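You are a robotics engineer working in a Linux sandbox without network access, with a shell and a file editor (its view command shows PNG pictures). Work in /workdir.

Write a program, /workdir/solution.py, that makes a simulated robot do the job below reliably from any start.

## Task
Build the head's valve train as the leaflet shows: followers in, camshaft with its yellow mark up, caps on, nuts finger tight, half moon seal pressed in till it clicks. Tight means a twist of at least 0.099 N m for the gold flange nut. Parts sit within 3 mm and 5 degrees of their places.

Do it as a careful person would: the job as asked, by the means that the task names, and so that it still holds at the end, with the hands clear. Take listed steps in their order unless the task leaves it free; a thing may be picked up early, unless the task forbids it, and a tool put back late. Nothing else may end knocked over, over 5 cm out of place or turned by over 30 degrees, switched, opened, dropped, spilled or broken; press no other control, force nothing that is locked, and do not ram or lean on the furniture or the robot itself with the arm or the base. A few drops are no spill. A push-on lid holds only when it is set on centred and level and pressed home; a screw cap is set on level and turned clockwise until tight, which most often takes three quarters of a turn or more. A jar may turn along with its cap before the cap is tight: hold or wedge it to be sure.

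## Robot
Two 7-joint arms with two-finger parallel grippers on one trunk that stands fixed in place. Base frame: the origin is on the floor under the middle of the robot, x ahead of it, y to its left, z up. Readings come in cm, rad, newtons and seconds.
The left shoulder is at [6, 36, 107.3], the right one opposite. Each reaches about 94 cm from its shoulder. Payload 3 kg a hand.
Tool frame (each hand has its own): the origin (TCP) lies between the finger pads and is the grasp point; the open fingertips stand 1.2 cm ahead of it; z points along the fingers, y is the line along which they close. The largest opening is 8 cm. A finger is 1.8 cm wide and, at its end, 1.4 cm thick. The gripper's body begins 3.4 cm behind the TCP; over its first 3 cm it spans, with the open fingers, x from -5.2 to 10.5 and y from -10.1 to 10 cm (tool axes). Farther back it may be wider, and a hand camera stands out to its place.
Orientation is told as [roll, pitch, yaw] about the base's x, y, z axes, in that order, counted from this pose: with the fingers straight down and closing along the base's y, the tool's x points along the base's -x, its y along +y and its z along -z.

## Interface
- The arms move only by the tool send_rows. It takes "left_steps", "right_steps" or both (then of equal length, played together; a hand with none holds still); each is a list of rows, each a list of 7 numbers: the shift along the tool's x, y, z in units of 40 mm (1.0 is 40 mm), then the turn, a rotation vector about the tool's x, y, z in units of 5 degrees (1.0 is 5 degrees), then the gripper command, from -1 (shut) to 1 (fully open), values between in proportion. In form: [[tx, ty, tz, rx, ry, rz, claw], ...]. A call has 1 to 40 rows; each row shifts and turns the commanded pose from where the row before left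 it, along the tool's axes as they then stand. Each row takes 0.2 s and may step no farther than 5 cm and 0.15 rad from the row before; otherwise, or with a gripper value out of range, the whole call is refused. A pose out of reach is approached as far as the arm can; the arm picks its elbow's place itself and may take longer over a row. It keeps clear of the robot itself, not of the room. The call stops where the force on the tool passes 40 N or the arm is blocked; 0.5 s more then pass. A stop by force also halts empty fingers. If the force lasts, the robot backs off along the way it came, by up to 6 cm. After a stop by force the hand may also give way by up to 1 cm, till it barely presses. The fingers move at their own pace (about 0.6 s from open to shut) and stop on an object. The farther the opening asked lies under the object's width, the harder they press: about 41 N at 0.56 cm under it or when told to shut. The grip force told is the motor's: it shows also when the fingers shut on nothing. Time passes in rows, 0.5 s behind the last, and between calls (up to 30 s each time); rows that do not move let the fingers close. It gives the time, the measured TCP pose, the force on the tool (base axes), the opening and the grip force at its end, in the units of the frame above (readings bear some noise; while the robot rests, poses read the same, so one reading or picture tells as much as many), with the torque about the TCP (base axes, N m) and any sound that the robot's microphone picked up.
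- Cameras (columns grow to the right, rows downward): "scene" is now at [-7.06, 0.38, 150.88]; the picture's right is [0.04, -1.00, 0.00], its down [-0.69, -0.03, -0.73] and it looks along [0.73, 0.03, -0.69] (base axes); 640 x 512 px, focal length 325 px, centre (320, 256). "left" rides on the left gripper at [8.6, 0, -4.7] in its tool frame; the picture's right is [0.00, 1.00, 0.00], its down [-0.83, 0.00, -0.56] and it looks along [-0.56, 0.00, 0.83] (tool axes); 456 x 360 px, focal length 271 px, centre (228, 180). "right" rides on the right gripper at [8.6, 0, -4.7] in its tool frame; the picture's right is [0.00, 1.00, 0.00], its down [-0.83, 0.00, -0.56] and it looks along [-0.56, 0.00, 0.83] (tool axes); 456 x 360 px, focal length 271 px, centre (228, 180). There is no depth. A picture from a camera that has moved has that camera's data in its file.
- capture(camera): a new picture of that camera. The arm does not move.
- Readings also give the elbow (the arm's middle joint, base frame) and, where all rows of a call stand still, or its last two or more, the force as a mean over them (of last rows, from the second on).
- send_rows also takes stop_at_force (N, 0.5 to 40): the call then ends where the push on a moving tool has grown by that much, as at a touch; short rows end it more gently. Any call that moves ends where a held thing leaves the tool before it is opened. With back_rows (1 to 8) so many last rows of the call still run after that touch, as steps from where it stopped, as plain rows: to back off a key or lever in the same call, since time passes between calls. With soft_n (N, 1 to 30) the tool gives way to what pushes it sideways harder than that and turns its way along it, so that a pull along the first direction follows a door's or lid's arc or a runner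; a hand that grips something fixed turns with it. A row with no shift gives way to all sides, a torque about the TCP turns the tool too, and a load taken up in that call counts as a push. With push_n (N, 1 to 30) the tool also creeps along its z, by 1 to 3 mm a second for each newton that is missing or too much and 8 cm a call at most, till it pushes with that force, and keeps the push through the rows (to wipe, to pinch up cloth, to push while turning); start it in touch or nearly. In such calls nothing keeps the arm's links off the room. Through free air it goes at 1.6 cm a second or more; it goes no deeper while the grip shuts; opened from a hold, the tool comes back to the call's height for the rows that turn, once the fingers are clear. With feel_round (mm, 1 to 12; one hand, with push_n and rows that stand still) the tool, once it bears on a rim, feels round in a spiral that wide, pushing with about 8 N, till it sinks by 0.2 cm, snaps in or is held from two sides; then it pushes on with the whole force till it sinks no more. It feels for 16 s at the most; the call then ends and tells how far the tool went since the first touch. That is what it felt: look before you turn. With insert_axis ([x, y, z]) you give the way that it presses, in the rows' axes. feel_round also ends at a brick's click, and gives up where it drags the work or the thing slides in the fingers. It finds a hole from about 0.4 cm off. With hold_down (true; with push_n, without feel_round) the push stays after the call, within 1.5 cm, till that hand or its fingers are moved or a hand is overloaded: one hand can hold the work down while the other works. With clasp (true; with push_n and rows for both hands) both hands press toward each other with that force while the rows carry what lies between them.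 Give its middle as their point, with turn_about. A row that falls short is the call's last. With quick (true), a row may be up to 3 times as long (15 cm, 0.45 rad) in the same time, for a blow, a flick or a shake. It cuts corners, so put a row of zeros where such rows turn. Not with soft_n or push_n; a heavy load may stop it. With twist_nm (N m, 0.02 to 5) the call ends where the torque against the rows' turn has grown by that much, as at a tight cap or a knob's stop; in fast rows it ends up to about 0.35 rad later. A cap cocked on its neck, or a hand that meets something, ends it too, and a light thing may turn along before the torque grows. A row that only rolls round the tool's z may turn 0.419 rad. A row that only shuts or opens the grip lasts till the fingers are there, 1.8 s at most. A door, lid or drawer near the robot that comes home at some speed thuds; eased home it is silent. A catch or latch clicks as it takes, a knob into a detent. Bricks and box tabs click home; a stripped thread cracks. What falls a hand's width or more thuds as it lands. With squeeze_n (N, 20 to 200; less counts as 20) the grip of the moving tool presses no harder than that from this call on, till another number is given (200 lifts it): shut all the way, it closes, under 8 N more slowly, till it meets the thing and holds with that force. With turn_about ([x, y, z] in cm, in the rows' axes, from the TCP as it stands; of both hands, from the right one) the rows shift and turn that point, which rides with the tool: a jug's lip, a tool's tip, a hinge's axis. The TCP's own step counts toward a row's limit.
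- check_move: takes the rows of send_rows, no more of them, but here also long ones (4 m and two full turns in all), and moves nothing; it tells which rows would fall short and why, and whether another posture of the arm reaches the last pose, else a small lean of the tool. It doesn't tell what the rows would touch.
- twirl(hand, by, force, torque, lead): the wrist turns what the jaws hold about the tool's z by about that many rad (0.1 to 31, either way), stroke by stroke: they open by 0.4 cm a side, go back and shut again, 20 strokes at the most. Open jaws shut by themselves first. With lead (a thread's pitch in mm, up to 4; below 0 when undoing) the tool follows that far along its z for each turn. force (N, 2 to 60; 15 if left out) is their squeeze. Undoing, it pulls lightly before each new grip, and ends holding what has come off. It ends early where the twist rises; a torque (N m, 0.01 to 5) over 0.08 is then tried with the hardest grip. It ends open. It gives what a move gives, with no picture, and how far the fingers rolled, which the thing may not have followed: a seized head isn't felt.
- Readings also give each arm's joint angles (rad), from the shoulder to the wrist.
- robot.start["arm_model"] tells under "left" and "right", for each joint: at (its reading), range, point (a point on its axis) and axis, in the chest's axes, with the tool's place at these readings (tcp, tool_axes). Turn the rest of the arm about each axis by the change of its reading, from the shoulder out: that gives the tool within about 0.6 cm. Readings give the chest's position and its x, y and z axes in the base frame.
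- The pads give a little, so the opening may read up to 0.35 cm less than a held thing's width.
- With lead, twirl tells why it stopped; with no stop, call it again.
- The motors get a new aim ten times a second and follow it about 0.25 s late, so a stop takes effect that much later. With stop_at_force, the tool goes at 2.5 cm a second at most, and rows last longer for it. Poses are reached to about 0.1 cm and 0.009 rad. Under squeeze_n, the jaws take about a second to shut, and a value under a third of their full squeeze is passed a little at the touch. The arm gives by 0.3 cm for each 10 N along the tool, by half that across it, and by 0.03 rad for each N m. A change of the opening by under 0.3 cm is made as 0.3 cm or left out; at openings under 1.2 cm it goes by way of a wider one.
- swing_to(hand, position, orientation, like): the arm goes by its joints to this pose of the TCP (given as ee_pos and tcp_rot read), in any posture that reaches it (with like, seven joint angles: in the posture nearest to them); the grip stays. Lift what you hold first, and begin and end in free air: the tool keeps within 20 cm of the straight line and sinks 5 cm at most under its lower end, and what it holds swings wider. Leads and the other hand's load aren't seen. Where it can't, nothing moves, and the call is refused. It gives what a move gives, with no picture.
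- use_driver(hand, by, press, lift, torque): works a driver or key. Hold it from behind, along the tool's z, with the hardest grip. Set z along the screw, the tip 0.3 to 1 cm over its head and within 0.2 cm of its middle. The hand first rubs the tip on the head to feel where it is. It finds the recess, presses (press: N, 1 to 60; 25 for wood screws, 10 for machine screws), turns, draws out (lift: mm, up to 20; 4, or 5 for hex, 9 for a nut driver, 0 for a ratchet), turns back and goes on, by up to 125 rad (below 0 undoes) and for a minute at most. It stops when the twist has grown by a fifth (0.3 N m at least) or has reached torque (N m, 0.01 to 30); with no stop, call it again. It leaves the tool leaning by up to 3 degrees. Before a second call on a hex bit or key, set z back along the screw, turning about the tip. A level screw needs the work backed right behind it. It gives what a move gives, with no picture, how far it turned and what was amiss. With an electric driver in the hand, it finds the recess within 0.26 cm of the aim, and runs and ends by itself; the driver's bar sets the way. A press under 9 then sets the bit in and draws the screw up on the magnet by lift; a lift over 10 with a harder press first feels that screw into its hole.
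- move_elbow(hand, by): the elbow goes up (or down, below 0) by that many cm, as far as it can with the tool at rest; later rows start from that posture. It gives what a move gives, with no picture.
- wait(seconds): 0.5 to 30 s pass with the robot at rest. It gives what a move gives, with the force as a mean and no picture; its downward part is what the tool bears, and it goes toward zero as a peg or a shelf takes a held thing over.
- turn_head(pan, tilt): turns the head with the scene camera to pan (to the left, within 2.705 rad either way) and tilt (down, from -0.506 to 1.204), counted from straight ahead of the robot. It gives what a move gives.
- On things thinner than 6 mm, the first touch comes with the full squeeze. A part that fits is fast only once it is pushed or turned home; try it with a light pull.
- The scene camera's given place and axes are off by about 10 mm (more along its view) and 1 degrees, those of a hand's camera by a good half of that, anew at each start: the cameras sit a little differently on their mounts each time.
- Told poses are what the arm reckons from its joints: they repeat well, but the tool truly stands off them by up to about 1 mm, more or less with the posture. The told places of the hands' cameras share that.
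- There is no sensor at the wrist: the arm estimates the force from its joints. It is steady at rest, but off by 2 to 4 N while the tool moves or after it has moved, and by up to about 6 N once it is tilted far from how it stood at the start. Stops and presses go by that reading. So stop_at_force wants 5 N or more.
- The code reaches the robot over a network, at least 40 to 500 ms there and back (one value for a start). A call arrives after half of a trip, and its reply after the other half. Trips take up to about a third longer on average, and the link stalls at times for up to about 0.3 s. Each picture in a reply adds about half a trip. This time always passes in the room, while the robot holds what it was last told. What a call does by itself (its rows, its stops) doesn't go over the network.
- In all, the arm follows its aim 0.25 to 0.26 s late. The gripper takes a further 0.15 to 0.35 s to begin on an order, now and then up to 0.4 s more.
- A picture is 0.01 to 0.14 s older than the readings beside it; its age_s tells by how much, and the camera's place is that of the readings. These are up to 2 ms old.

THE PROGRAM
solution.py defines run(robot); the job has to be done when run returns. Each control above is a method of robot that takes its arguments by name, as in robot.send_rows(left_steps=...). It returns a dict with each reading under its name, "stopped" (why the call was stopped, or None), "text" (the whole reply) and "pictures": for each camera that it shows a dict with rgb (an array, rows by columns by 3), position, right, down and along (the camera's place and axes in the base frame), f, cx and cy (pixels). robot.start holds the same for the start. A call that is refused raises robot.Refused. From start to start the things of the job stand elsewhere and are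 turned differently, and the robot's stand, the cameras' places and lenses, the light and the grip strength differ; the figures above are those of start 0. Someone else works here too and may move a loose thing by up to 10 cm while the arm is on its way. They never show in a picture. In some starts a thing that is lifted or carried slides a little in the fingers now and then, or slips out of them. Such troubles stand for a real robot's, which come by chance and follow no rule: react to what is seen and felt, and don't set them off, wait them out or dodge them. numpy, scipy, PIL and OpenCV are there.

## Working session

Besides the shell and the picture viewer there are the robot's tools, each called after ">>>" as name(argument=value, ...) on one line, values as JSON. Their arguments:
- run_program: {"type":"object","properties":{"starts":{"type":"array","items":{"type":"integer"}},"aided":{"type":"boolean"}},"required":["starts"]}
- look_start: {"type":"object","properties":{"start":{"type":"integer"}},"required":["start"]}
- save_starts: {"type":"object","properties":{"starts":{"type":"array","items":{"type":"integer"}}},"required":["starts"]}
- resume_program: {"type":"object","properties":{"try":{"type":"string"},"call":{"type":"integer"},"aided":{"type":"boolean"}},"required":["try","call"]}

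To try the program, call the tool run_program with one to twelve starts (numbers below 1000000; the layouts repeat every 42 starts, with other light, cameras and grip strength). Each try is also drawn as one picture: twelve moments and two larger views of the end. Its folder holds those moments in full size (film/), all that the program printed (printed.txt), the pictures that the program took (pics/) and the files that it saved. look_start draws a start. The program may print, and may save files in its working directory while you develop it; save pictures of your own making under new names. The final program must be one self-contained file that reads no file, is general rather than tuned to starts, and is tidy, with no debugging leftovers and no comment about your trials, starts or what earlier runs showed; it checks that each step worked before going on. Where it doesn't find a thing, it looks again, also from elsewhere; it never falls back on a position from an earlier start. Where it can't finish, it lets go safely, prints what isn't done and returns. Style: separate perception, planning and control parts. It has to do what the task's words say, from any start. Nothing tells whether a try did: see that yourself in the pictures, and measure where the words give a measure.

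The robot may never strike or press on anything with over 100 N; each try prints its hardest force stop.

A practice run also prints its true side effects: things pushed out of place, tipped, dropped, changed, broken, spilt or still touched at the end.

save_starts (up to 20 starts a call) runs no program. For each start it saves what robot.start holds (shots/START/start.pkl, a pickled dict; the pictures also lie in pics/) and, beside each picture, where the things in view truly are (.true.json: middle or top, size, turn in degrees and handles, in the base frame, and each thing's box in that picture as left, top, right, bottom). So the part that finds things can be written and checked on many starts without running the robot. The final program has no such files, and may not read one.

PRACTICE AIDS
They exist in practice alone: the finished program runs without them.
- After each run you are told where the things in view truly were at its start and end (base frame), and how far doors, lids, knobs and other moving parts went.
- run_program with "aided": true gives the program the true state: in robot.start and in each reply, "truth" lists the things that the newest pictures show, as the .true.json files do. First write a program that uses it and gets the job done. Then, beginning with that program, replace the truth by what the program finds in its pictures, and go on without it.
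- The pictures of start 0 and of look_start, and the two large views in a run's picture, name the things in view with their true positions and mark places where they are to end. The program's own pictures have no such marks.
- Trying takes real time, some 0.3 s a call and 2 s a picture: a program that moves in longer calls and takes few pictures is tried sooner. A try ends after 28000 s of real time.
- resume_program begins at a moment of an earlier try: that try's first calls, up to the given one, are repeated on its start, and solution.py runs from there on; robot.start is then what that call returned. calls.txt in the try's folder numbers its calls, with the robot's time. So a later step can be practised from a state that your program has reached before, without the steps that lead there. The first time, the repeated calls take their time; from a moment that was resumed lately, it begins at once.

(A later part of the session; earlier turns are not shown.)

```bash
cd /workdir; cat dev/src/c_perception.py dev/src/d_finding.py
```

```text
# ============================================================================
# Perception: the hand cameras, the head's place and the parts' poses
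# ============================================================================

class View:
    """A hand camera's picture, with the poses of the tool and the camera and the fingers' gap.

    With a relief, what that hides is left out when a part is fitted to the picture.
    """

    def __init__(self, picture, tool, mount, gap):
        self.rgb = picture["rgb"].astype(np.float32)
        self.focal = picture["f"]
        self.middle = np.array([picture["cx"], picture["cy"]]) - 0.5
        self.tool, self.mount, self.gap = tool, mount, gap
        self.edges = edge_field(self.rgb)
        self.relief = None

    @property
    def eye(self):
        return (self.tool @ self.mount)[:3, 3]

    def project(self, points, mount=None):
        local = apply(inverse(self.tool @ (self.mount if mount is None else mount)), points)
        return self.middle + self.focal * local[..., :2] / np.maximum(local[..., 2:], 1e-3)

    def shows(self, points, margin=2):
        """Which points are in the picture and not behind the fingers."""
        pixels = self.project(points)
        shown = np.all((pixels >= margin) & (pixels < np.array(self.rgb.shape[1::-1]) - margin), -1)
        eye = self.mount[:3, 3]
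        sights = apply(inverse(self.tool), points) - eye
        for face in (1.0, -1.0):
            share = (face - eye[0]) / np.minimum(sights[..., 0], -1e-3)
            _, y, z = np.moveaxis(eye + share[..., None] * sights, -1, 0)
            shown &= (share > 1) | (z > 1.35) | (np.abs(y) < self.gap / 2 - 0.05)
        return shown

    def colours(self, points):
        return sample(self.rgb, self.project(points))

    def plan(self, centre, radius, scale):
        """The level plane round a point as seen from above: colours, points, and which are in view."""
        steps = np.arange(-round(radius * scale), round(radius * scale) + 1) / scale
        points = centre + np.stack([*np.meshgrid(steps, steps), np.zeros((len(steps),) * 2)], -1)
        return self.colours(points), points, self.shows(points)


def sample(image, pixels):
    if image.ndim == 3:
        return np.stack([sample(image[..., channel], pixels) for channel in range(3)], -1)
    return map_coordinates(image, [pixels[..., 1], pixels[..., 0]], order=1, mode="nearest")


def edge_field(rgb):
    """Gradients as complex numbers that point to the brighter side: about 1 on a clear edge, 0 beside it."""
    smooth = cv2.GaussianBlur(rgb, (0, 0), 0.8)
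    slopes = (cv2.Scharr(smooth, -1, 1, 0) + 1j * cv2.Scharr(smooth, -1, 0, 1)) / 32
    slope = np.take_along_axis(slopes, np.abs(slopes).argmax(2)[..., None], 2)[..., 0]
    strength = np.abs(slope).astype(np.float32)
    grain = 0.3 + 1.5 * np.percentile(strength[strength > 0], 30)
    return slope / (cv2.dilate(strength, np.ones((5, 5), np.uint8)) + grain)


def visible_rows(part, view):
    rows = part.shape.seen_from(apply(inverse(part.pose), view.eye))
    return rows if view.relief is None else rows[~view.relief.hides(apply(part.pose, rows[:, 0]), view.eye)]


def edge_profiles(part, view, offsets):
    """The part's visible edge points, their normals in the picture, and the evidence along these."""
    rows = visible_rows(part, view)
    rows = rows[view.shows(apply(part.pose, rows[:, 0]))]
    points = apply(part.pose, rows[:, 0])
    pixels = view.project(points)
    along, darker = ((view.project(apply(part.pose, rows[:, 0] + 0.01 * rows[:, k])) - pixels) @ [1, 1j] for k in (1, 3))
    normals = 1j * along / np.abs(along)
    sides = -np.sign((darker * normals.conj()).real) * rows[:, 3].any(1)
    spots = (pixels @ [1, 1j])[:, None] + offsets * normals[:, None]
    slopes = sample(view.edges, np.stack([spots.real, spots.imag], -1)) * normals.conj()[:, None]
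    evidence = np.maximum(slopes.real ** 2 - 3 * slopes.imag ** 2, 0) * (slopes.real * sides[:, None] >= 0)
    return points, np.c_[normals.real, normals.imag], evidence, 1.0 + np.abs(sides)


def agreement(part, view):
    """The share of the part's edges that the picture bears out; edges of every direction must show."""
    _, normals, evidence, weights = edge_profiles(part, view, np.array([-0.7, 0, 0.7]))
    if len(weights) < 20 + len(visible_rows(part, view)) * (0.15 if part.kind is CAMSHAFT else 0.3):
        return 0.0
    directions = np.c_[cos(np.arange(0, 180, 22.5)), sin(np.arange(0, 180, 22.5))]
    groups = weights * (directions @ normals.T) ** 8
    return np.exp(np.mean(np.log(0.01 + groups @ evidence.max(1) / (groups.sum(1) + 1e-6))))


def moved(pose, pivot, motion):
    """The pose after a motion of (shift, rotation vector) about a point."""
    return shift(*pivot + motion[:3]) @ spin(*motion[3:]) @ shift(*-pivot) @ pose


def align(part, views, freedoms):
    """Fits a part to the pictures; each freedom is a motion as large as the doubt about it."""
    freedoms = np.array(freedoms, float)
    offsets = np.arange(-24, 24.1, 0.5)
    trials = np.random.default_rng(0).uniform(-1, 1, (2500, len(freedoms)))
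    for width in (1, 0.5, 0.25, 0.1, 0.04):
        votes = np.zeros(len(trials))
        for view in views:
            points, normals, evidence, weights = edge_profiles(part, view, offsets)
            if len(points) == 0:
                continue
            steps = [view.project(apply(moved(np.eye(4), part.centre, 0.01 * motion), points)) for motion in freedoms]
            gains = 100 * width * np.sum((np.array(steps) - view.project(points)) * normals, 2)
            blur = np.sqrt(np.mean(gains ** 2) * len(freedoms)) / len(trials) ** (1 / len(freedoms))
            evidence = gaussian_filter1d(evidence, 0.5 + 2 * blur, axis=1)
            cells = np.clip(np.round(2 * (trials @ gains - offsets[0])).astype(int), 0, len(offsets) - 1)
            votes += evidence[np.arange(len(points)), cells] @ weights
        best = trials[np.argsort(votes)[-1 if width > 0.2 else -8:]].mean(0)
        part = part.at(moved(part.pose, part.centre, width * best @ freedoms))
    return part


def peaks(scores, apart, floor, count):
    """Row and column of the highest local maxima."""
    highest = cv2.dilate(scores, np.ones((2 * apart + 1,) * 2, np.uint8))
    cells = np.argwhere((scores >= highest) & (scores > floor))
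    return cells[np.argsort(-scores[tuple(cells.T)])[:count]]


def bolt_holes_near(view, centre, radius):
    """Points of a level plane that look like one of the head's bolt holes, the best first."""
    scale = 10
    colours, points, shown = view.plan(centre, radius, scale)
    distance = np.hypot(*np.mgrid[-8:9, -8:9]) / scale
    template = np.clip((distance - BOLT_HOLE_RADIUS) * 6 + 0.5, 0, 1).astype(np.float32)
    scores = np.pad(cv2.matchTemplate(np.log(colours.mean(2) + 10), template, cv2.TM_CCOEFF_NORMED), 8) * shown
    return points[tuple(peaks(scores, 8, 0.65, 40).T)]


def find_head(view):
    """A first pose of the head from the pattern of its bolt holes, or None."""
    best, most = None, 6
    pattern = BOLT_HOLES[:, 0] + 1j * BOLT_HOLES[:, 1]
    for depth in (24, 27, 30, 33, 37):
        below = view.eye - [0, 0, depth]
        spots = (bolt_holes_near(view, below, 0.9 * depth) - below) @ [1, 1j, 0]
        for (a, b), row in itertools.product(itertools.permutations(spots, 2), range(4)):
            factor = (b - a) / (pattern[row + 4] - pattern[row])
            if not 0.85 < abs(factor) < 1.15 or factor.real < 0:
                continue
            gaps = np.abs((a + factor * (pattern - pattern[row]))[:, None] - spots)
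            met = gaps.min(1) < 0.9
            if met.sum() > most:
                factor, middle = np.polyfit(pattern[met], spots[gaps.argmin(1)[met]], 1)
                place = view.eye + np.array([middle.real, middle.imag, -depth]) / abs(factor)
                best = shift(*place) @ spin(z=np.angle(factor, deg=True)) @ shift(z=-BOLT_HOLES[0, 2])
                most = met.sum()
    return best


def bolt_hole_pixel(view, near, doubt):
    """The pixel of the middle of the bolt hole near a point, or None if no round hole shows there."""
    grey = view.rgb.mean(2)
    outward = np.c_[arc(1, count=32), np.zeros(32)]
    circle = np.c_[outward[:, :2], np.ones(32)]
    radii = np.linspace(0.2, 0.8, 25)
    for centre in bolt_holes_near(view, near, doubt + 1)[:3]:
        for _ in range(4):
            spokes = sample(grey, view.project(centre + radii[:, None] * outward[:, None]))
            rise = np.maximum(np.diff(np.sqrt(spokes + 5)), 0) ** 2
            rim = rise @ (radii[1:] + radii[:-1]) / 2 / (rise.sum(1) + 1e-6)
            fit = np.linalg.lstsq(circle, rim, rcond=None)[0]
            centre = centre + [fit[0], fit[1], 0]
        dark = spokes[:, -1].min() > 1.3 * spokes[:, 0].mean()
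        if dark and np.std(rim - circle @ fit) < 0.045 and abs(fit[2] - BOLT_HOLE_RADIUS) < 0.09:
            return view.project(centre)
    return None


class Calibration:
    """Fits the head's pose and the camera's place on the hand to the bolt holes in several views."""

    PRIOR = np.array([5, 5, 5, 10, 0.7, 0.7, 0.7, 0.7, 0.7, 0.7])
    WOBBLE = np.array([0.03, 0.03, 0.03, 0.06, 0.06, 0.06])

    def __init__(self):
        self.head, self.mount = np.eye(4), CAMERA_MOUNT
        self.middle, self.prior = np.zeros(10), self.PRIOR.copy()
        self.sightings = []
        self.misfit = np.inf

    def add(self, view):
        view.mount = self.mount
        doubt = 3.0 if len(self.sightings) < 3 else 1.0
        pixels = [bolt_hole_pixel(view, hole, doubt) for hole in apply(self.head, BOLT_HOLES)]
        seen = [k for k, pixel in enumerate(pixels) if pixel is not None]
        if len(seen) >= 3:
            self.sightings.append((view, BOLT_HOLES[seen], np.array([pixels[k] for k in seen])))
            self.solve()

    def fix_height(self, height):
        """Takes in the head's height as a touch has told it."""
        self.middle[2], self.prior[2] = height, 0.02
        self.solve()

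    @staticmethod
    def poses(values):
        return shift(*values[:3]) @ spin(z=values[3]), CAMERA_MOUNT @ shift(*values[4:7]) @ spin(*values[7:10])

    def misses(self, values):
        head, mount = self.poses(values)
        return np.concatenate([
            (view.project(apply(head, holes), mount @ shift(*wobble[:3]) @ spin(*wobble[3:])) - pixels).ravel()
            for (view, holes, pixels), wobble in zip(self.sightings, values[10:].reshape(-1, 6))])

    def solve(self):
        spread = np.r_[self.prior, np.tile(self.WOBBLE, len(self.sightings))]
        middle = np.r_[self.middle, np.zeros(6 * len(self.sightings))]
        fit = least_squares(lambda v: np.r_[self.misses(v) / 0.2, (v - middle) / spread], middle, loss="soft_l1")
        self.head, self.mount = self.poses(fit.x)
        self.misfit = np.median(np.abs(self.misses(fit.x)))


def loose_freedoms(sideways, height, turn):
    return np.eye(6)[[0, 1, 2, 5]] * np.array([sideways, sideways, height, turn])[:, None]


def sighted_freedoms(part, view, sideways, height):
    """The doubt about a resting part that was seen in one picture: most along the line of sight."""
    freedoms = loose_freedoms(sideways, height, 1.5 if part.kind is CAMSHAFT else 10)
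    sight = view.eye - part.centre
    freedoms[2, :3] = sight * height / sight[2]
    return freedoms[:3] if part.kind is FOLLOWER and abs(part.pose[2, 2]) > 0.99 else freedoms


def tilt_freedoms(angle):
    return np.vstack([loose_freedoms(0.25, 0.35, 0)[:3], angle * np.eye(6)[3:5]])


def held_freedoms(tool):
    """The doubt about a held part: it may sink between the pads and turn between them."""
    across, none = tool[:3, 1], np.zeros(3)
    return np.array([[0, 0, 0.5, 0, 0, 0], np.r_[0.12 * across, none], np.r_[none, 8 * across]])


def wooden(colours):
    red, green, blue = np.moveaxis(colours + 4, -1, 0)
    return (red > 1.3 * blue) & (green > 0.6 * red) & (green < 0.92 * red) & (blue > 0.4 * green)


def golden(colours):
    red, green, blue = np.moveaxis(colours + 4, -1, 0)
    return (blue < 0.62 * green) & (green > 0.68 * red) & (green < 1.05 * red)


def colour_fit(part, view):
    """From 0 to 1, how well the picture has the part's colours where the part would be."""
    def colours(points):
        return view.colours(apply(part.pose, points))

    if part.cradled:
        ends = wooden(colours([[x, 0, -0.84] for x in (-2.05, 2.05)]))
        others = wooden(colours([[0, 0, 0], [0, -1.8, -1.75], [0, 1.8, -1.75], [-3.5, 0, -1.75], [3.5, 0, -1.75]]))
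        return ends.any() and not others.any()
    if part.kind is CAMSHAFT:
        return 0.7 if mark_angle(part.pose, view) is None else 1.0
    inner = colours(part.shape.centre + 0.7 * (visible_rows(part, view)[:, 0] - part.shape.centre))
    if part.kind is FOLLOWER and part.upright:
        inner = colours(np.c_[arc(0.8), np.full(24, 2.6)])
    if part.kind is NUT:
        return golden(inner).mean() > 0.6
    usual = np.median(inner, 0)
    grey = usual.max() < 1.35 * usual.min() + 5
    return grey and (part.kind is not SEAL or usual.mean() < np.percentile(view.rgb, 85))


def likely_places(model, colours, scale):
    """Where in a picture from above the colours allow for such a part."""
    if model.kind is NUT:
        return cv2.blur(golden(colours).astype(np.float32), (scale, scale)) > 0.3
    if model.cradled:
        _, labels, stats, _ = cv2.connectedComponentsWithStats(wooden(colours).astype(np.uint8))
        small = (stats[:, 2:4].max(1) < 7 * scale) & (stats[:, 4] > 0.3 * scale ** 2)
        return cv2.distanceTransform((~small[labels]).astype(np.uint8), cv2.DIST_L2, 3) < 2.2 * scale
    return True


def likeness(part, views):
    """How well some pictures show a part as it is thought to lie, from 0 to 1."""
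    return np.mean([agreement(part, view) * colour_fit(part, view) for view in views])


def spot_parts(model, view, centre, radius, count):
    """Where, round a point of a level surface, the picture might show a part in the model's posture."""
    scale = 4 if model.kind is CAMSHAFT else 9
    size = np.linalg.norm(model.shape.points - model.shape.centre, axis=1).max()
    span = model.kind.symmetry if abs(model.pose[2, 2]) > 0.99 else 360
    yaws = np.arange(0, span, min(15, np.degrees(2.2 / scale / size)))
    part = model.resting(*centre)
    level = np.percentile(apply(part.pose, visible_rows(part, view)[:, 0])[:, 2], 70)
    colours, points, shown = view.plan(np.r_[centre[:2], level], radius + size, scale)
    field = edge_field(colours) * shown
    half = int(size * scale * 1.3) + 3
    scores = []
    for yaw in yaws:
        part = model.resting(*centre, yaw)
        rows = visible_rows(part, view)
        spots, ahead, darker = (
            on_level(apply(part.pose, rows[:, 0] + 0.01 * step), view.eye, level) - (centre[0] + 1j * centre[1])
            for step in (0, rows[:, 1], rows[:, 3]))
        normals = 1j * (ahead - spots) / np.abs(ahead - spots)
        bright = -normals * np.sign(((darker - spots) * normals.conj()).real) * rows[:, 3].any(1)
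        cells = np.clip(np.round(np.c_[spots.imag, spots.real] * scale).astype(int) + half, 0, 2 * half)
        weights = 1 / np.sum((normals[:, None] * normals.conj()).real ** 8, 1)
        score = correlate(field ** 2, cells, weights * normals ** 2, half)
        score += correlate(field, cells, weights * bright, half)
        scores.append(score / (weights @ (1 + np.abs(bright))))
    near = np.linalg.norm(points[..., :2] - centre[:2], axis=2) < radius
    best = np.max(scores, 0) * near * likely_places(model, colours, scale)
    return [model.resting(*points[row, column, :2], centre[2], yaws[np.argmax([score[row, column] for score in scores])])
            for row, column in peaks(best.astype(np.float32), scale, 0.05, count)]


def on_level(points, eye, level):
    """Where the lines from the eye through points meet a level plane, as x + iy."""
    return (eye + (points - eye) * ((level - eye[2]) / (points[:, 2:] - eye[2]))) @ [1, 1j, 0]


def correlate(field, cells, values, half):
    kernel = np.zeros((2 * half + 1,) * 2, complex)
    np.add.at(kernel, tuple(cells.T), values)
    return sum(cv2.filter2D(part(field).astype(np.float32), -1, part(kernel).astype(np.float32))
               for part in (np.real, np.imag))


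def mark_angle(pose, view):
    """By how much a camshaft is rolled about its y away from this pose, or None if its mark does not show."""
    angles = np.arange(-180.0, 180.0, 0.5)
    ring = np.c_[MARK_RADIUS * sin(angles), np.full(len(angles), SPROCKET_Y), MARK_RADIUS * cos(angles)]
    facing = (ring * [1, 0, 1]) @ apply(inverse(pose), view.eye) > 0
    colours = view.colours(apply(pose, ring))
    yellow = golden(colours) & (colours[:, 1] > 50) & facing & view.shows(apply(pose, ring))
    spread = np.mean(np.exp(1j * np.radians(angles[yellow]))) if yellow.sum() > 8 else 0
    return np.angle(spread, deg=True) if abs(spread) > 0.98 else None


def bare_spots(views):
    """Rows of x, y, level and the room round it for the bare bench that the pictures show round the head."""
    scale = 4
    plans = [view.plan(np.array([0, 0, BENCH_Z]), 45, scale) for view in views]
    points = plans[0][1]
    by_head = (np.abs(points[..., 0]) < 12) & (np.abs(points[..., 1]) < 21)
    by_head &= (np.abs(points[..., 0]) > 9) | (np.abs(points[..., 1]) > 17.5)
    bare = np.zeros(points.shape[:2], bool)
    for colours, _, shown in plans:
        tones = np.log(cv2.GaussianBlur(colours, (0, 0), 1) + 8)
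        slope = np.hypot(cv2.Sobel(tones, -1, 1, 0), cv2.Sobel(tones, -1, 0, 1)).max(2) / 8 * scale
        smooth = shown & (slope < 0.3)
        if np.sum(smooth & by_head) > 100:
            change = tones - np.median(tones[smooth & by_head], 0)
            bare |= smooth & (np.ptp(change, axis=2) < 0.1) & (np.abs(change.mean(2)) < 0.8)
    _, patches = cv2.connectedComponents(cv2.erode(bare.astype(np.uint8), np.ones((3, 3), np.uint8)))
    bare = np.isin(patches, patches[by_head & (patches > 0)])
    room = cv2.distanceTransform(bare.astype(np.uint8), cv2.DIST_L2, 5) / scale
    return np.c_[points[room > 1.5], room[room > 1.5]]
```

```bash
cd /workdir; cat dev/src/e_planning.py
```

```text
# ============================================================================
# Planning: which arm takes a part, with which grip, and along which way
# ============================================================================

REACH = 71.2
YAW_RANGE = 152
UNKNOWN_TOP = BENCH_Z + 5


def wrist_at(arm, poses):
    """Where the wrist's joints meet: behind the tool, and off its axis toward the shoulder."""
    axes = poses[..., :3, 2]
    behind = poses[..., :3, 3] - WRIST_BACK * axes
    inward = arm.shoulder - behind
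    inward = inward - np.sum(inward * axes, -1, keepdims=True) * axes
    return behind + WRIST_OFFSET * inward / np.linalg.norm(inward, axis=-1, keepdims=True)


def stretch(arm, poses):
    """The distance from the shoulder to the wrist, which sets what the arm can reach."""
    return np.linalg.norm(wrist_at(arm, poses) - arm.shoulder, axis=-1)


def easy_yaw(arm, positions):
    """The tool's yaw at which the wrist is in the middle of its travel."""
    way = positions - arm.shoulder
    return np.degrees(np.arctan2(way[..., 1], way[..., 0])) - 45 * arm.sign


def wrist_turn(arm, poses):
    yaws = np.degrees(np.arctan2(-poses[..., 1, 0], -poses[..., 0, 0]))
    return wrap(yaws - easy_yaw(arm, poses[..., :3, 3]))


def within_reach(arm, pose):
    """The pose, drawn toward the shoulder as far as the arm needs."""
    inward = (arm.shoulder - pose[:3, 3]) * [1, 1, 0]
    while stretch(arm, pose) > REACH + 0.2:
        pose = shift(*0.2 * inward / np.linalg.norm(inward)) @ pose
    return pose


def glide(arm, start, goal, step=4.0):
    """The poses along a straight line, with the wrist turning the way round that it can."""
    ends = []
    for pose in (start, goal):
        _, pitch, roll = Rotation.from_matrix((pose @ FINGERS_DOWN)[:3, :3]).as_euler("ZYX", degrees=True)
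        ends.append(np.r_[pose[:3, 3], easy_yaw(arm, pose[:3, 3]) + wrist_turn(arm, pose), pitch, roll])
    change = ends[1] - ends[0]
    turn = np.hypot(abs(change[3]) + abs(change[5]), change[4])
    count = int(max(np.linalg.norm(change[:3]) / step, turn / 8)) + 1
    return [tool_pose(values[:3], *values[3:]) for values in np.linspace(*ends, count + 1)[1:]]


class Relief:
    """The heights of what stands on the bench, as a map in the head's frame."""

    CELL, HALF = 0.2, 60

    def __init__(self, parts, rest):
        tops = [(apply(pose, [[x + i * dx, y + j * dy, top] for i in (-1, 1) for j in (-1, 1)]))
                for pose, blocks in [(np.eye(4), FIXED_BLOCKS), (RACK_POSE, RACK_BLOCKS), (rest, REST_BLOCKS)]
                if pose is not None for x, y, dx, dy, top in blocks]
        tops += [apply(part.pose, prism.corners) for part in parts for prism in part.shape.prisms]
        heights = np.full((round(2 * self.HALF / self.CELL),) * 2, BENCH_Z, np.float32)
        for corners in sorted(tops, key=lambda corners: corners[:, 2].max()):
            cv2.fillConvexPoly(heights, cv2.convexHull(self.cells(corners)), float(corners[:, 2].max()))
        self.lean = cv2.erode(heights, np.ones((3, 3), np.uint8))
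        self.tight, self.roomy = (
            cv2.dilate(heights, cv2.getStructuringElement(cv2.MORPH_ELLIPSE, (size, size))) for size in (3, 13))

    def cells(self, points):
        cells = np.round((points[..., :2] + self.HALF) / self.CELL)
        return np.clip(cells, 0, 2 * self.HALF / self.CELL - 1).astype(np.int32)

    def hides(self, points, eye):
        """Which points lie in or behind something, as seen from the eye."""
        rays = points[..., None, :] + np.linspace(0, 0.9, 60)[:, None] ** 2 * (eye - points[..., None, :])
        columns, rows = np.moveaxis(self.cells(rays), -1, 0)
        return np.any(rays[..., 2] < self.lean[rows, columns] - 0.25, -1)

    def room(self, points):
        """How high each set of points is over the map: reckoned tightly, and with a margin to the sides."""
        columns, rows = np.moveaxis(self.cells(points), -1, 0)
        return [(points[..., 2] - heights[rows, columns]).min(-1) for heights in (self.tight, self.roomy)]


def placed(poses, points):
    return points @ poses[:, :3, :3].transpose(0, 2, 1) + poses[:, None, :3, 3]


def hand_at(arm, poses):
    """For each tool pose, points on the hand's body and on the wrist."""
    return np.concatenate([placed(poses, HAND_BODY), wrist_at(arm, poses)[:, None] + WRIST_JOINT], 1)


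def strain(arm, relief, poses, opening, reach=REACH):
    """How awkward each tool pose is; infinite where the arm cannot take it or the hand would hit something."""
    costs = np.full(len(poses), np.inf)
    stretches, turns = stretch(arm, poses), np.abs(wrist_turn(arm, poses))
    able = (stretches < reach) & (turns < YAW_RANGE)
    body = hand_at(arm, poses[able])
    (body_room, body_margin), (finger_room, _) = (
        relief.room(body), relief.room(placed(poses[able], finger_points(opening))))
    lowest = body[..., 2].min(1)
    cost = (0.5 * np.maximum(stretches[able] - 69.5, 0) + 0.02 * np.maximum(turns[able] - 135, 0)
            + 0.4 * np.maximum(UNKNOWN_TOP - lowest, 0) + 0.5 * np.clip(0.3 - body_margin, 0, 1.5))
    costs[able] = np.where((body_room > 0) & (finger_room > 0) & (lowest > BENCH_Z + 1.6), cost, np.inf)
    for pose in arm.shunned:
        costs += 4 * np.all(np.abs(poses - pose)[:, :3] < [0.3, 0.3, 0.3, 1.5], (1, 2))
    return costs


def route(arm, relief, goal, load):
    """The poses from where the arm is to a goal: up as far as needed, across, and down."""
    start = arm.aim
    across = np.array([within_reach(arm, pose) for pose in [start] + glide(arm, start, goal, 1.0)])
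    ahead = np.vstack([finger_points(arm.gap), finger_points(max(arm.gap, arm.opening)), load])
    points = np.concatenate([hand_at(arm, across), placed(across, ahead)], 1)
    clear = np.minimum(relief.room(points)[1], points[..., 2].min(1) - BENCH_Z - 1.3)
    height = np.max(across[:, 2, 3] + 1.5 - clear)
    first, last = (shift(z=max(0, height - pose[2, 3])) @ pose for pose in (start, goal))
    way = [within_reach(arm, pose) for pose in glide(arm, first, last)[:-1]] + [last]
    if first[2, 3] > start[2, 3]:
        way = glide(arm, start, first, 2.0) + [first] + way
    if last[2, 3] > goal[2, 3]:
        way += [last] * 2 + glide(arm, last, goal, 2.0)
    return way


def looking_at(point, distance, yaw, pitch, roll=0):
    """The tool pose whose camera has a point in the middle of its free view."""
    tool = tool_pose((0, 0, 0), yaw, pitch, roll)
    return shift(*point - apply(tool @ CAMERA_MOUNT, [0, -distance * sin(8), distance * cos(8)])) @ tool


def plan_head_look(arm, relief, turn, pitch):
    """A tool pose with about this turn of the wrist and this pitch that shows many bolt holes, or None."""
    choices = np.array(list(itertools.product((0, -5, 5, -10, 10), (22, 26), range(-5, 56, 10), range(-30, 31, 15))))
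    yaw = easy_yaw(arm, np.zeros(3)) - arm.sign * turn
    poses = np.array([looking_at([0, y, FLOOR_Z], distance, yaw, *lean) for y, distance, *lean in choices])
    cameras = poses @ CAMERA_MOUNT
    across, down, depth = np.moveaxis(placed(inverse(cameras), BOLT_HOLES), -1, 0)
    sights = cameras[:, None, :3, 3] - BOLT_HOLES
    steep = sights[..., 2] > cos(36) * np.linalg.norm(sights, axis=2)
    shown = np.sum(steep & (np.abs(across / depth) < 0.75) & (np.abs(down / depth + 0.13) < 0.44), 1)
    costs = strain(arm, relief, shift(z=-3) @ poses, 8) + np.abs(choices[:, 2:] - [pitch, 0]) @ [0.12, 0.04] - shown
    costs[(shown < 3) | (stretch(arm, poses) > REACH)] = np.inf
    return poses[costs.argmin()] if np.isfinite(costs.min()) else None


def plan_look(arms, relief, point, distance, unlike=None):
    """The arm and the tool pose that look down on a point best, if need be unlike a camera at another place."""
    choices = np.array(list(itertools.product((distance, distance + 4, distance + 9), range(0, 360, 30), (42, 32, 20, 5))))
    poses = np.array([looking_at(point, *choice) for choice in choices])
    eyes = (poses @ CAMERA_MOUNT)[:, :3, 3]
    flaws = 0.25 * (choices[:, 0] - distance) + 0.1 * (42 - choices[:, 2])
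    flaws += [5 * relief.hides(point + [0, 0, 1.5], eye) for eye in eyes]
    if unlike is not None:
        flaws += [0.15 * max(0, 40 - angle_between(eye - point, unlike - point)) for eye in eyes]
    costs = np.array([strain(arm, relief, shift(z=-2) @ poses, 8) + flaws + 0.7 * arm.parked
                      + np.abs(wrist_turn(arm, poses) - wrist_turn(arm, arm.aim)) / 200 for arm in arms])
    if not np.isfinite(costs.min()):
        raise Trouble("no camera gets over that place")
    side, best = np.unravel_index(costs.argmin(), costs.shape)
    return arms[side], poses[best]


def tips_on(point, yaw, pitch):
    """The tool pose in which the lowest edge of the shut fingers lies on a point."""
    tool = tool_pose((0, 0, 0), yaw, pitch)
    return shift(*point - apply(tool, [-0.9 * np.sign(pitch), 0, 1.2])) @ tool


def plan_press(arms, relief, points, yaws):
    """The arm and the tool pose that set the shut fingers on one of some points most squarely."""
    choices = list(itertools.product(points, yaws, (0, -8, 8, -15, 15, -22, 22)))
    poses = np.array([tips_on(np.array(point), yaw, pitch) for point, yaw, pitch in choices])
    leans = np.array([abs(pitch) for _, _, pitch in choices])
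    costs = np.array([strain(arm, relief, shift(z=0.4) @ poses, 0) + leans / 5 + arm.parked for arm in arms])
    if not np.isfinite(costs.min()):
        raise Trouble("no fingertip gets to that place")
    side, best = np.unravel_index(costs.argmin(), costs.shape)
    return arms[side], poses[best]


@dataclass(eq=False)
class Grip:
    """The tool's pose in a part's frame, and the part's width between the pads.

    A grip that is not square reaches farther, but is only good for shifting a part on the bench.
    """

    pose: np.ndarray
    width: float
    cost: float
    square: bool = True


def grip_from_above(tips, yaw, pitch, width, roll=0, aside=0.0):
    """A grip on a part's z axis, or aside from it along y, with the fingertips' lowest corner at a given height."""
    height = tips + 1.2 * cos(pitch) + 0.9 * abs(sin(pitch))
    return Grip(tool_pose((0, aside, height), yaw, pitch, roll), width, (pitch / 22) ** 2 + abs(roll) / 2, roll == 0)


PITCHES = (0, -5, 5, -8, 8, -11, 11, -15, 15, -19, 19, -23, 23, -27, 27, 32)
SLANTS = [(pitch, roll) for pitch in range(-24, 25, 6) for roll in range(-21, 22, 3) if roll]
GRIPS = {
    FOLLOWER: [grip_from_above(1.7, 0, pitch, 3.0) for pitch in PITCHES]
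    + [grip_from_above(1.35, 0, pitch, 3.0, roll) for pitch, roll in SLANTS],
    CAP: [grip_from_above(1.3, 0, pitch, 1.6) for pitch in PITCHES],
    NUT: [grip_from_above(0.3, 0, pitch, 1.3) for pitch in PITCHES],
    SEAL: [grip_from_above(-0.85, 0, pitch, 1.3) for pitch in PITCHES]
    + [grip_from_above(-0.85, 0, pitch, 1.3, roll) for pitch, roll in SLANTS]
    + [grip_from_above(-0.45 - abs(pitch) / 90, 90, pitch, 3.35, aside=aside) for pitch in PITCHES[:9] for aside in (-0.15, 0.15)],
    CAMSHAFT: [Grip(tool_pose((0, -4.75, 0), yaw, 0, roll) @ shift(z=-0.3), 2.2, (roll / 30) ** 2)
               for yaw in (90, -90) for roll in range(-45, 46, 5)],
}
OPEN_TO_TAKE, OPEN_TO_LEAVE = 1.3, 0.7


def alike(kind, pose):
    """All the poses in which a part looks as it does in this one."""
    return np.array([pose @ spin(z=angle) for angle in range(0, 360, kind.symmetry)])


def rate_grips(choices, relief, kind, pose, slack):
    """For each pair of arm and grip that can have a part in this pose: the cost, and the tool's pose."""
    rated, poses = {}, alike(kind, pose)
    for arm, grip in choices:
        tools = poses @ grip.pose
        costs = strain(arm, relief, tools, grip.width + slack) + np.abs(wrist_turn(arm, tools)) / 500
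        if np.isfinite(costs.min()):
            rated[arm, grip] = costs.min() + grip.cost / 2, tools[costs.argmin()]
    return rated


@dataclass
class Leg:
    """One carry of a part: to its goal or, if it is not the last leg, to a place on the bench."""

    arm: object
    grip: Grip
    take: np.ndarray
    leave: np.ndarray
    last: bool
    cost: float


def legs_between(takes, leaves, last, further=0.0):
    return [Leg(*choice, takes[choice][1], leaves[choice][1], last, takes[choice][0] + leaves[choice][0] + further)
            for choice in takes if choice in leaves]


def cheapest(legs):
    return min(legs, key=lambda leg: leg.cost, default=None)


def rate_goal(arms, relief, kind, goal):
    square = [grip for grip in GRIPS[kind] if grip.square]
    return rate_grips(itertools.product(arms, square), relief, kind, goal, OPEN_TO_LEAVE)


def plan_direct(arms, relief, part, goal):
    """The best way to carry a part to its goal in one leg, or None."""
    leaves = rate_goal(arms, relief, part.kind, goal)
    return cheapest(legs_between(rate_grips(leaves, relief, part.kind, part.pose, OPEN_TO_TAKE), leaves, True))


def resting_places(arms, relief, kind, spots):
    """Upright poses on spots of (x, y, level, room), each with a cost; the handiest for both arms come first."""
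    size = np.linalg.norm((kind.shape.points - kind.shape.centre)[:, :2], axis=1).max()
    spots = spots[spots[:, 3] > size + 0.5]
    spots = spots[relief.room(spots[:, None, :3] + np.c_[arc(size), np.full(24, 0.1)])[1] > 0]
    far = np.max([np.linalg.norm(spots[:, :2] - arm.shoulder[:2], axis=1) for arm in arms], 0)
    chosen = []
    for spot in spots[np.argsort(np.maximum(far, 76) - 4 * np.minimum(spots[:, 3] - size, 2))]:
        if len(chosen) < 50 and all(np.linalg.norm(spot[:2] - other[:2]) > 1.8 for other in chosen):
            chosen.append(spot)
    return [(Part(kind, np.eye(4)).resting(x, y, level, yaw).pose, max(0, 2 + size - room))
            for x, y, level, room in chosen for yaw in range(0, kind.symmetry, 30)]


def plan_relay(arms, relief, part, goal, spots):
    """A leg to a place on the bench from where another arm or another grip does better, or None."""
    kind = part.kind
    for square in (True, False):
        choices = itertools.product(arms, [grip for grip in GRIPS[kind] if grip.square == square])
        takes = rate_grips(choices, relief, kind, part.pose, OPEN_TO_TAKE)
        if takes:
            break
    takes = dict(sorted(takes.items(), key=lambda item: item[1][0])[:12])
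    leaves = rate_goal(arms, relief, kind, goal)
    legs = []
    for place, cramped in resting_places(arms, relief, kind, spots) if takes and leaves else []:
        onward = cheapest(legs_between(rate_grips(leaves, relief, kind, place, OPEN_TO_TAKE + 0.4), leaves, True))
        if onward or np.linalg.norm(place[:2, 3] - part.pose[:2, 3]) > 5:
            further = cramped + (onward.cost if onward else 20)
            legs += legs_between(takes, rate_grips(takes, relief, kind, place, OPEN_TO_TAKE), False, further)
        if sum(leg.cost < 20 for leg in legs) > 150:
            break
    return cheapest(legs)


@dataclass
class Strokes:
    """How a nut is turned: from the first yaw clockwise by the sweep, again and again."""

    arm: object
    pitch: float
    first: float
    sweep: float


def nut_tool(stud, tips, yaw, pitch):
    return shift(*stud[:2]) @ grip_from_above(tips, yaw, pitch, 1.3).pose


def plan_strokes(arms, relief, stud, tips):
    """The arm and the lean that turn a nut farthest in one stroke with the least lean."""
    options = []
    turns = np.arange(-150, 151, 10)
    for arm, pitch in itertools.product(arms, (0, -5, -10, -15, -20, -24, 10, 20, 28)):
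        yaws = easy_yaw(arm, stud) + turns
        poses = np.array([nut_tool(stud, tips, yaw, pitch) for yaw in yaws])
        costs = strain(arm, relief, poses, 2.2, REACH - 0.6 if pitch else REACH)
        for sweep in (60, 120, 180, 240):
            windows = np.lib.stride_tricks.sliding_window_view(costs + np.abs(turns) / 1000, sweep // 10 + 1).max(1)
            cost = windows.min() + 180 / sweep + (pitch / 18) ** 2 + 0.5 * bool(pitch) + 0.3 * arm.parked
            options.append((cost, Strokes(arm, pitch, yaws[windows.argmin()] + sweep, sweep)))
    cost, strokes = min(options, key=lambda option: option[0])
    if not np.isfinite(cost):
        raise Trouble("no arm can turn the nut")
    return strokes
```

```bash
cd /workdir; cat dev/src/f_control.py
```

```text
# ============================================================================
# Control: an arm, commanded in the head's frame
# ============================================================================

class Lost(Trouble):
    """A part is not where it was thought to be, on the bench or in the fingers."""


class Arm:
    """Sends poses as rows and keeps track of the commanded pose, its aim."""

    def __init__(self, robot, side, readings):
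        self.robot, self.side, self.readings = robot, side, readings
        self.sign = 1 if side == "left" else -1
        self.origin = np.eye(4)
        self.mount = CAMERA_MOUNT
        self.aim = self.pose
        self.opening = 8.0
        self.parked = False
        self.shunned = []

    @property
    def pose(self):
        roll, pitch, yaw = np.degrees(self.readings[self.side + "_tcp_rot"])
        return inverse(self.origin) @ tool_pose(self.readings[self.side + "_ee_pos"], yaw, pitch, roll)

    @property
    def gap(self):
        return self.readings[self.side + "_finger_gap"]

    @property
    def shoulder(self):
        return apply(inverse(self.origin), np.add(self.readings["chest position"], [6, 36 * self.sign, 0]))

    @property
    def parking(self):
        return inverse(self.origin) @ tool_pose((44, 48 * self.sign, 106), -30 * self.sign)

    def rebase(self, origin):
        """From now on, reckons from this pose of the present frame."""
        self.origin = self.origin @ origin
        self.aim = inverse(origin) @ self.aim

    def look(self):
        return View(self.robot.capture(camera=self.side)["pictures"][self.side], self.pose, self.mount, self.gap)

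    def play(self, steps, **options):
        """Plays poses, and numbers as finger openings; tells why the robot stopped, if it did."""
        for first in range(0, len(steps), 40):
            rows = []
            for step in steps[first:first + 40]:
                pose, self.opening = (self.aim, step) if np.isscalar(step) else (step, self.opening)
                change = inverse(self.aim) @ pose
                turn = Rotation.from_matrix(change[:3, :3]).as_rotvec(degrees=True)
                rows.append(np.round([*change[:3, 3] / 4, *turn / 5, self.opening / 4 - 1], 7).tolist())
                self.aim = pose
            try:
                self.readings.update(self.robot.send_rows(**{self.side + "_steps": rows}, **options))
            except self.robot.Refused as refusal:
                self.aim = self.pose
                raise Trouble(f"a move was refused: {refusal}") from refusal
            stop = self.readings["stopped"]
            if stop:
                self.aim = self.pose
                if "left the tool" in stop:
                    raise Lost("the part left the fingers")
                return stop
        return None

    def off_aim(self):
        miss = inverse(self.aim) @ self.pose
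        return np.linalg.norm(miss[:3, 3]) > 0.45 or Rotation.from_matrix(miss[:3, :3]).magnitude() > 0.04

    def follow(self, poses):
        """Goes through free air to the last pose and comes to rest there."""
        goal = poses[-1]
        for _ in range(3):
            stop = self.play(poses + [goal] * 2)
            if stop:
                raise Trouble(f"the {self.side} arm was stopped on its way: {stop}")
            if not self.off_aim():
                miss = inverse(self.aim) @ self.pose
                turn = Rotation.from_matrix(miss[:3, :3]).as_rotvec(degrees=True)
                self.aim = self.aim @ shift(*miss[:3, 3] / 2) @ spin(*turn / 2)
                return
            self.aim = self.pose
            poses = glide(self, self.aim, goal)
        raise Trouble(f"the {self.side} arm falls short")

    def go(self, goal, step=2.0):
        self.follow(glide(self, self.aim, goal, step))

    def rise(self, height):
        self.go(within_reach(self, shift(z=height) @ self.aim))

    def touch(self, goal, force, step=0.2):
        """Goes slowly toward a goal; tells whether something was in the way."""
        stop = self.play(glide(self, self.aim, goal, step) + [goal], stop_at_force=force)
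        if self.off_aim():
            self.aim = self.pose
        return stop is not None

    def feel_in(self, width_mm):
        """Feels round on a rim till the held part sinks in."""
        self.play([self.aim] * 3, push_n=6, feel_round=width_mm, insert_axis=(-self.aim[2, :3]).tolist())
        self.aim = self.pose

    def open_to(self, opening):
        self.play([float(min(opening, 8)), self.aim])

    def close(self, squeeze):
        self.play([0.0, self.aim, self.aim], squeeze_n=squeeze)

    def press(self, pose, depth, force):
        """Presses down over a pose and lifts off again; returns how far above it the tool stopped, and the sounds."""
        self.go(shift(z=depth[0]) @ pose)
        self.touch(shift(z=depth[1]) @ pose, force, 0.1)
        height, told = self.pose[2, 3] - pose[2, 3], self.readings["text"]
        self.go(shift(z=depth[0]) @ pose)
        return height, told
```

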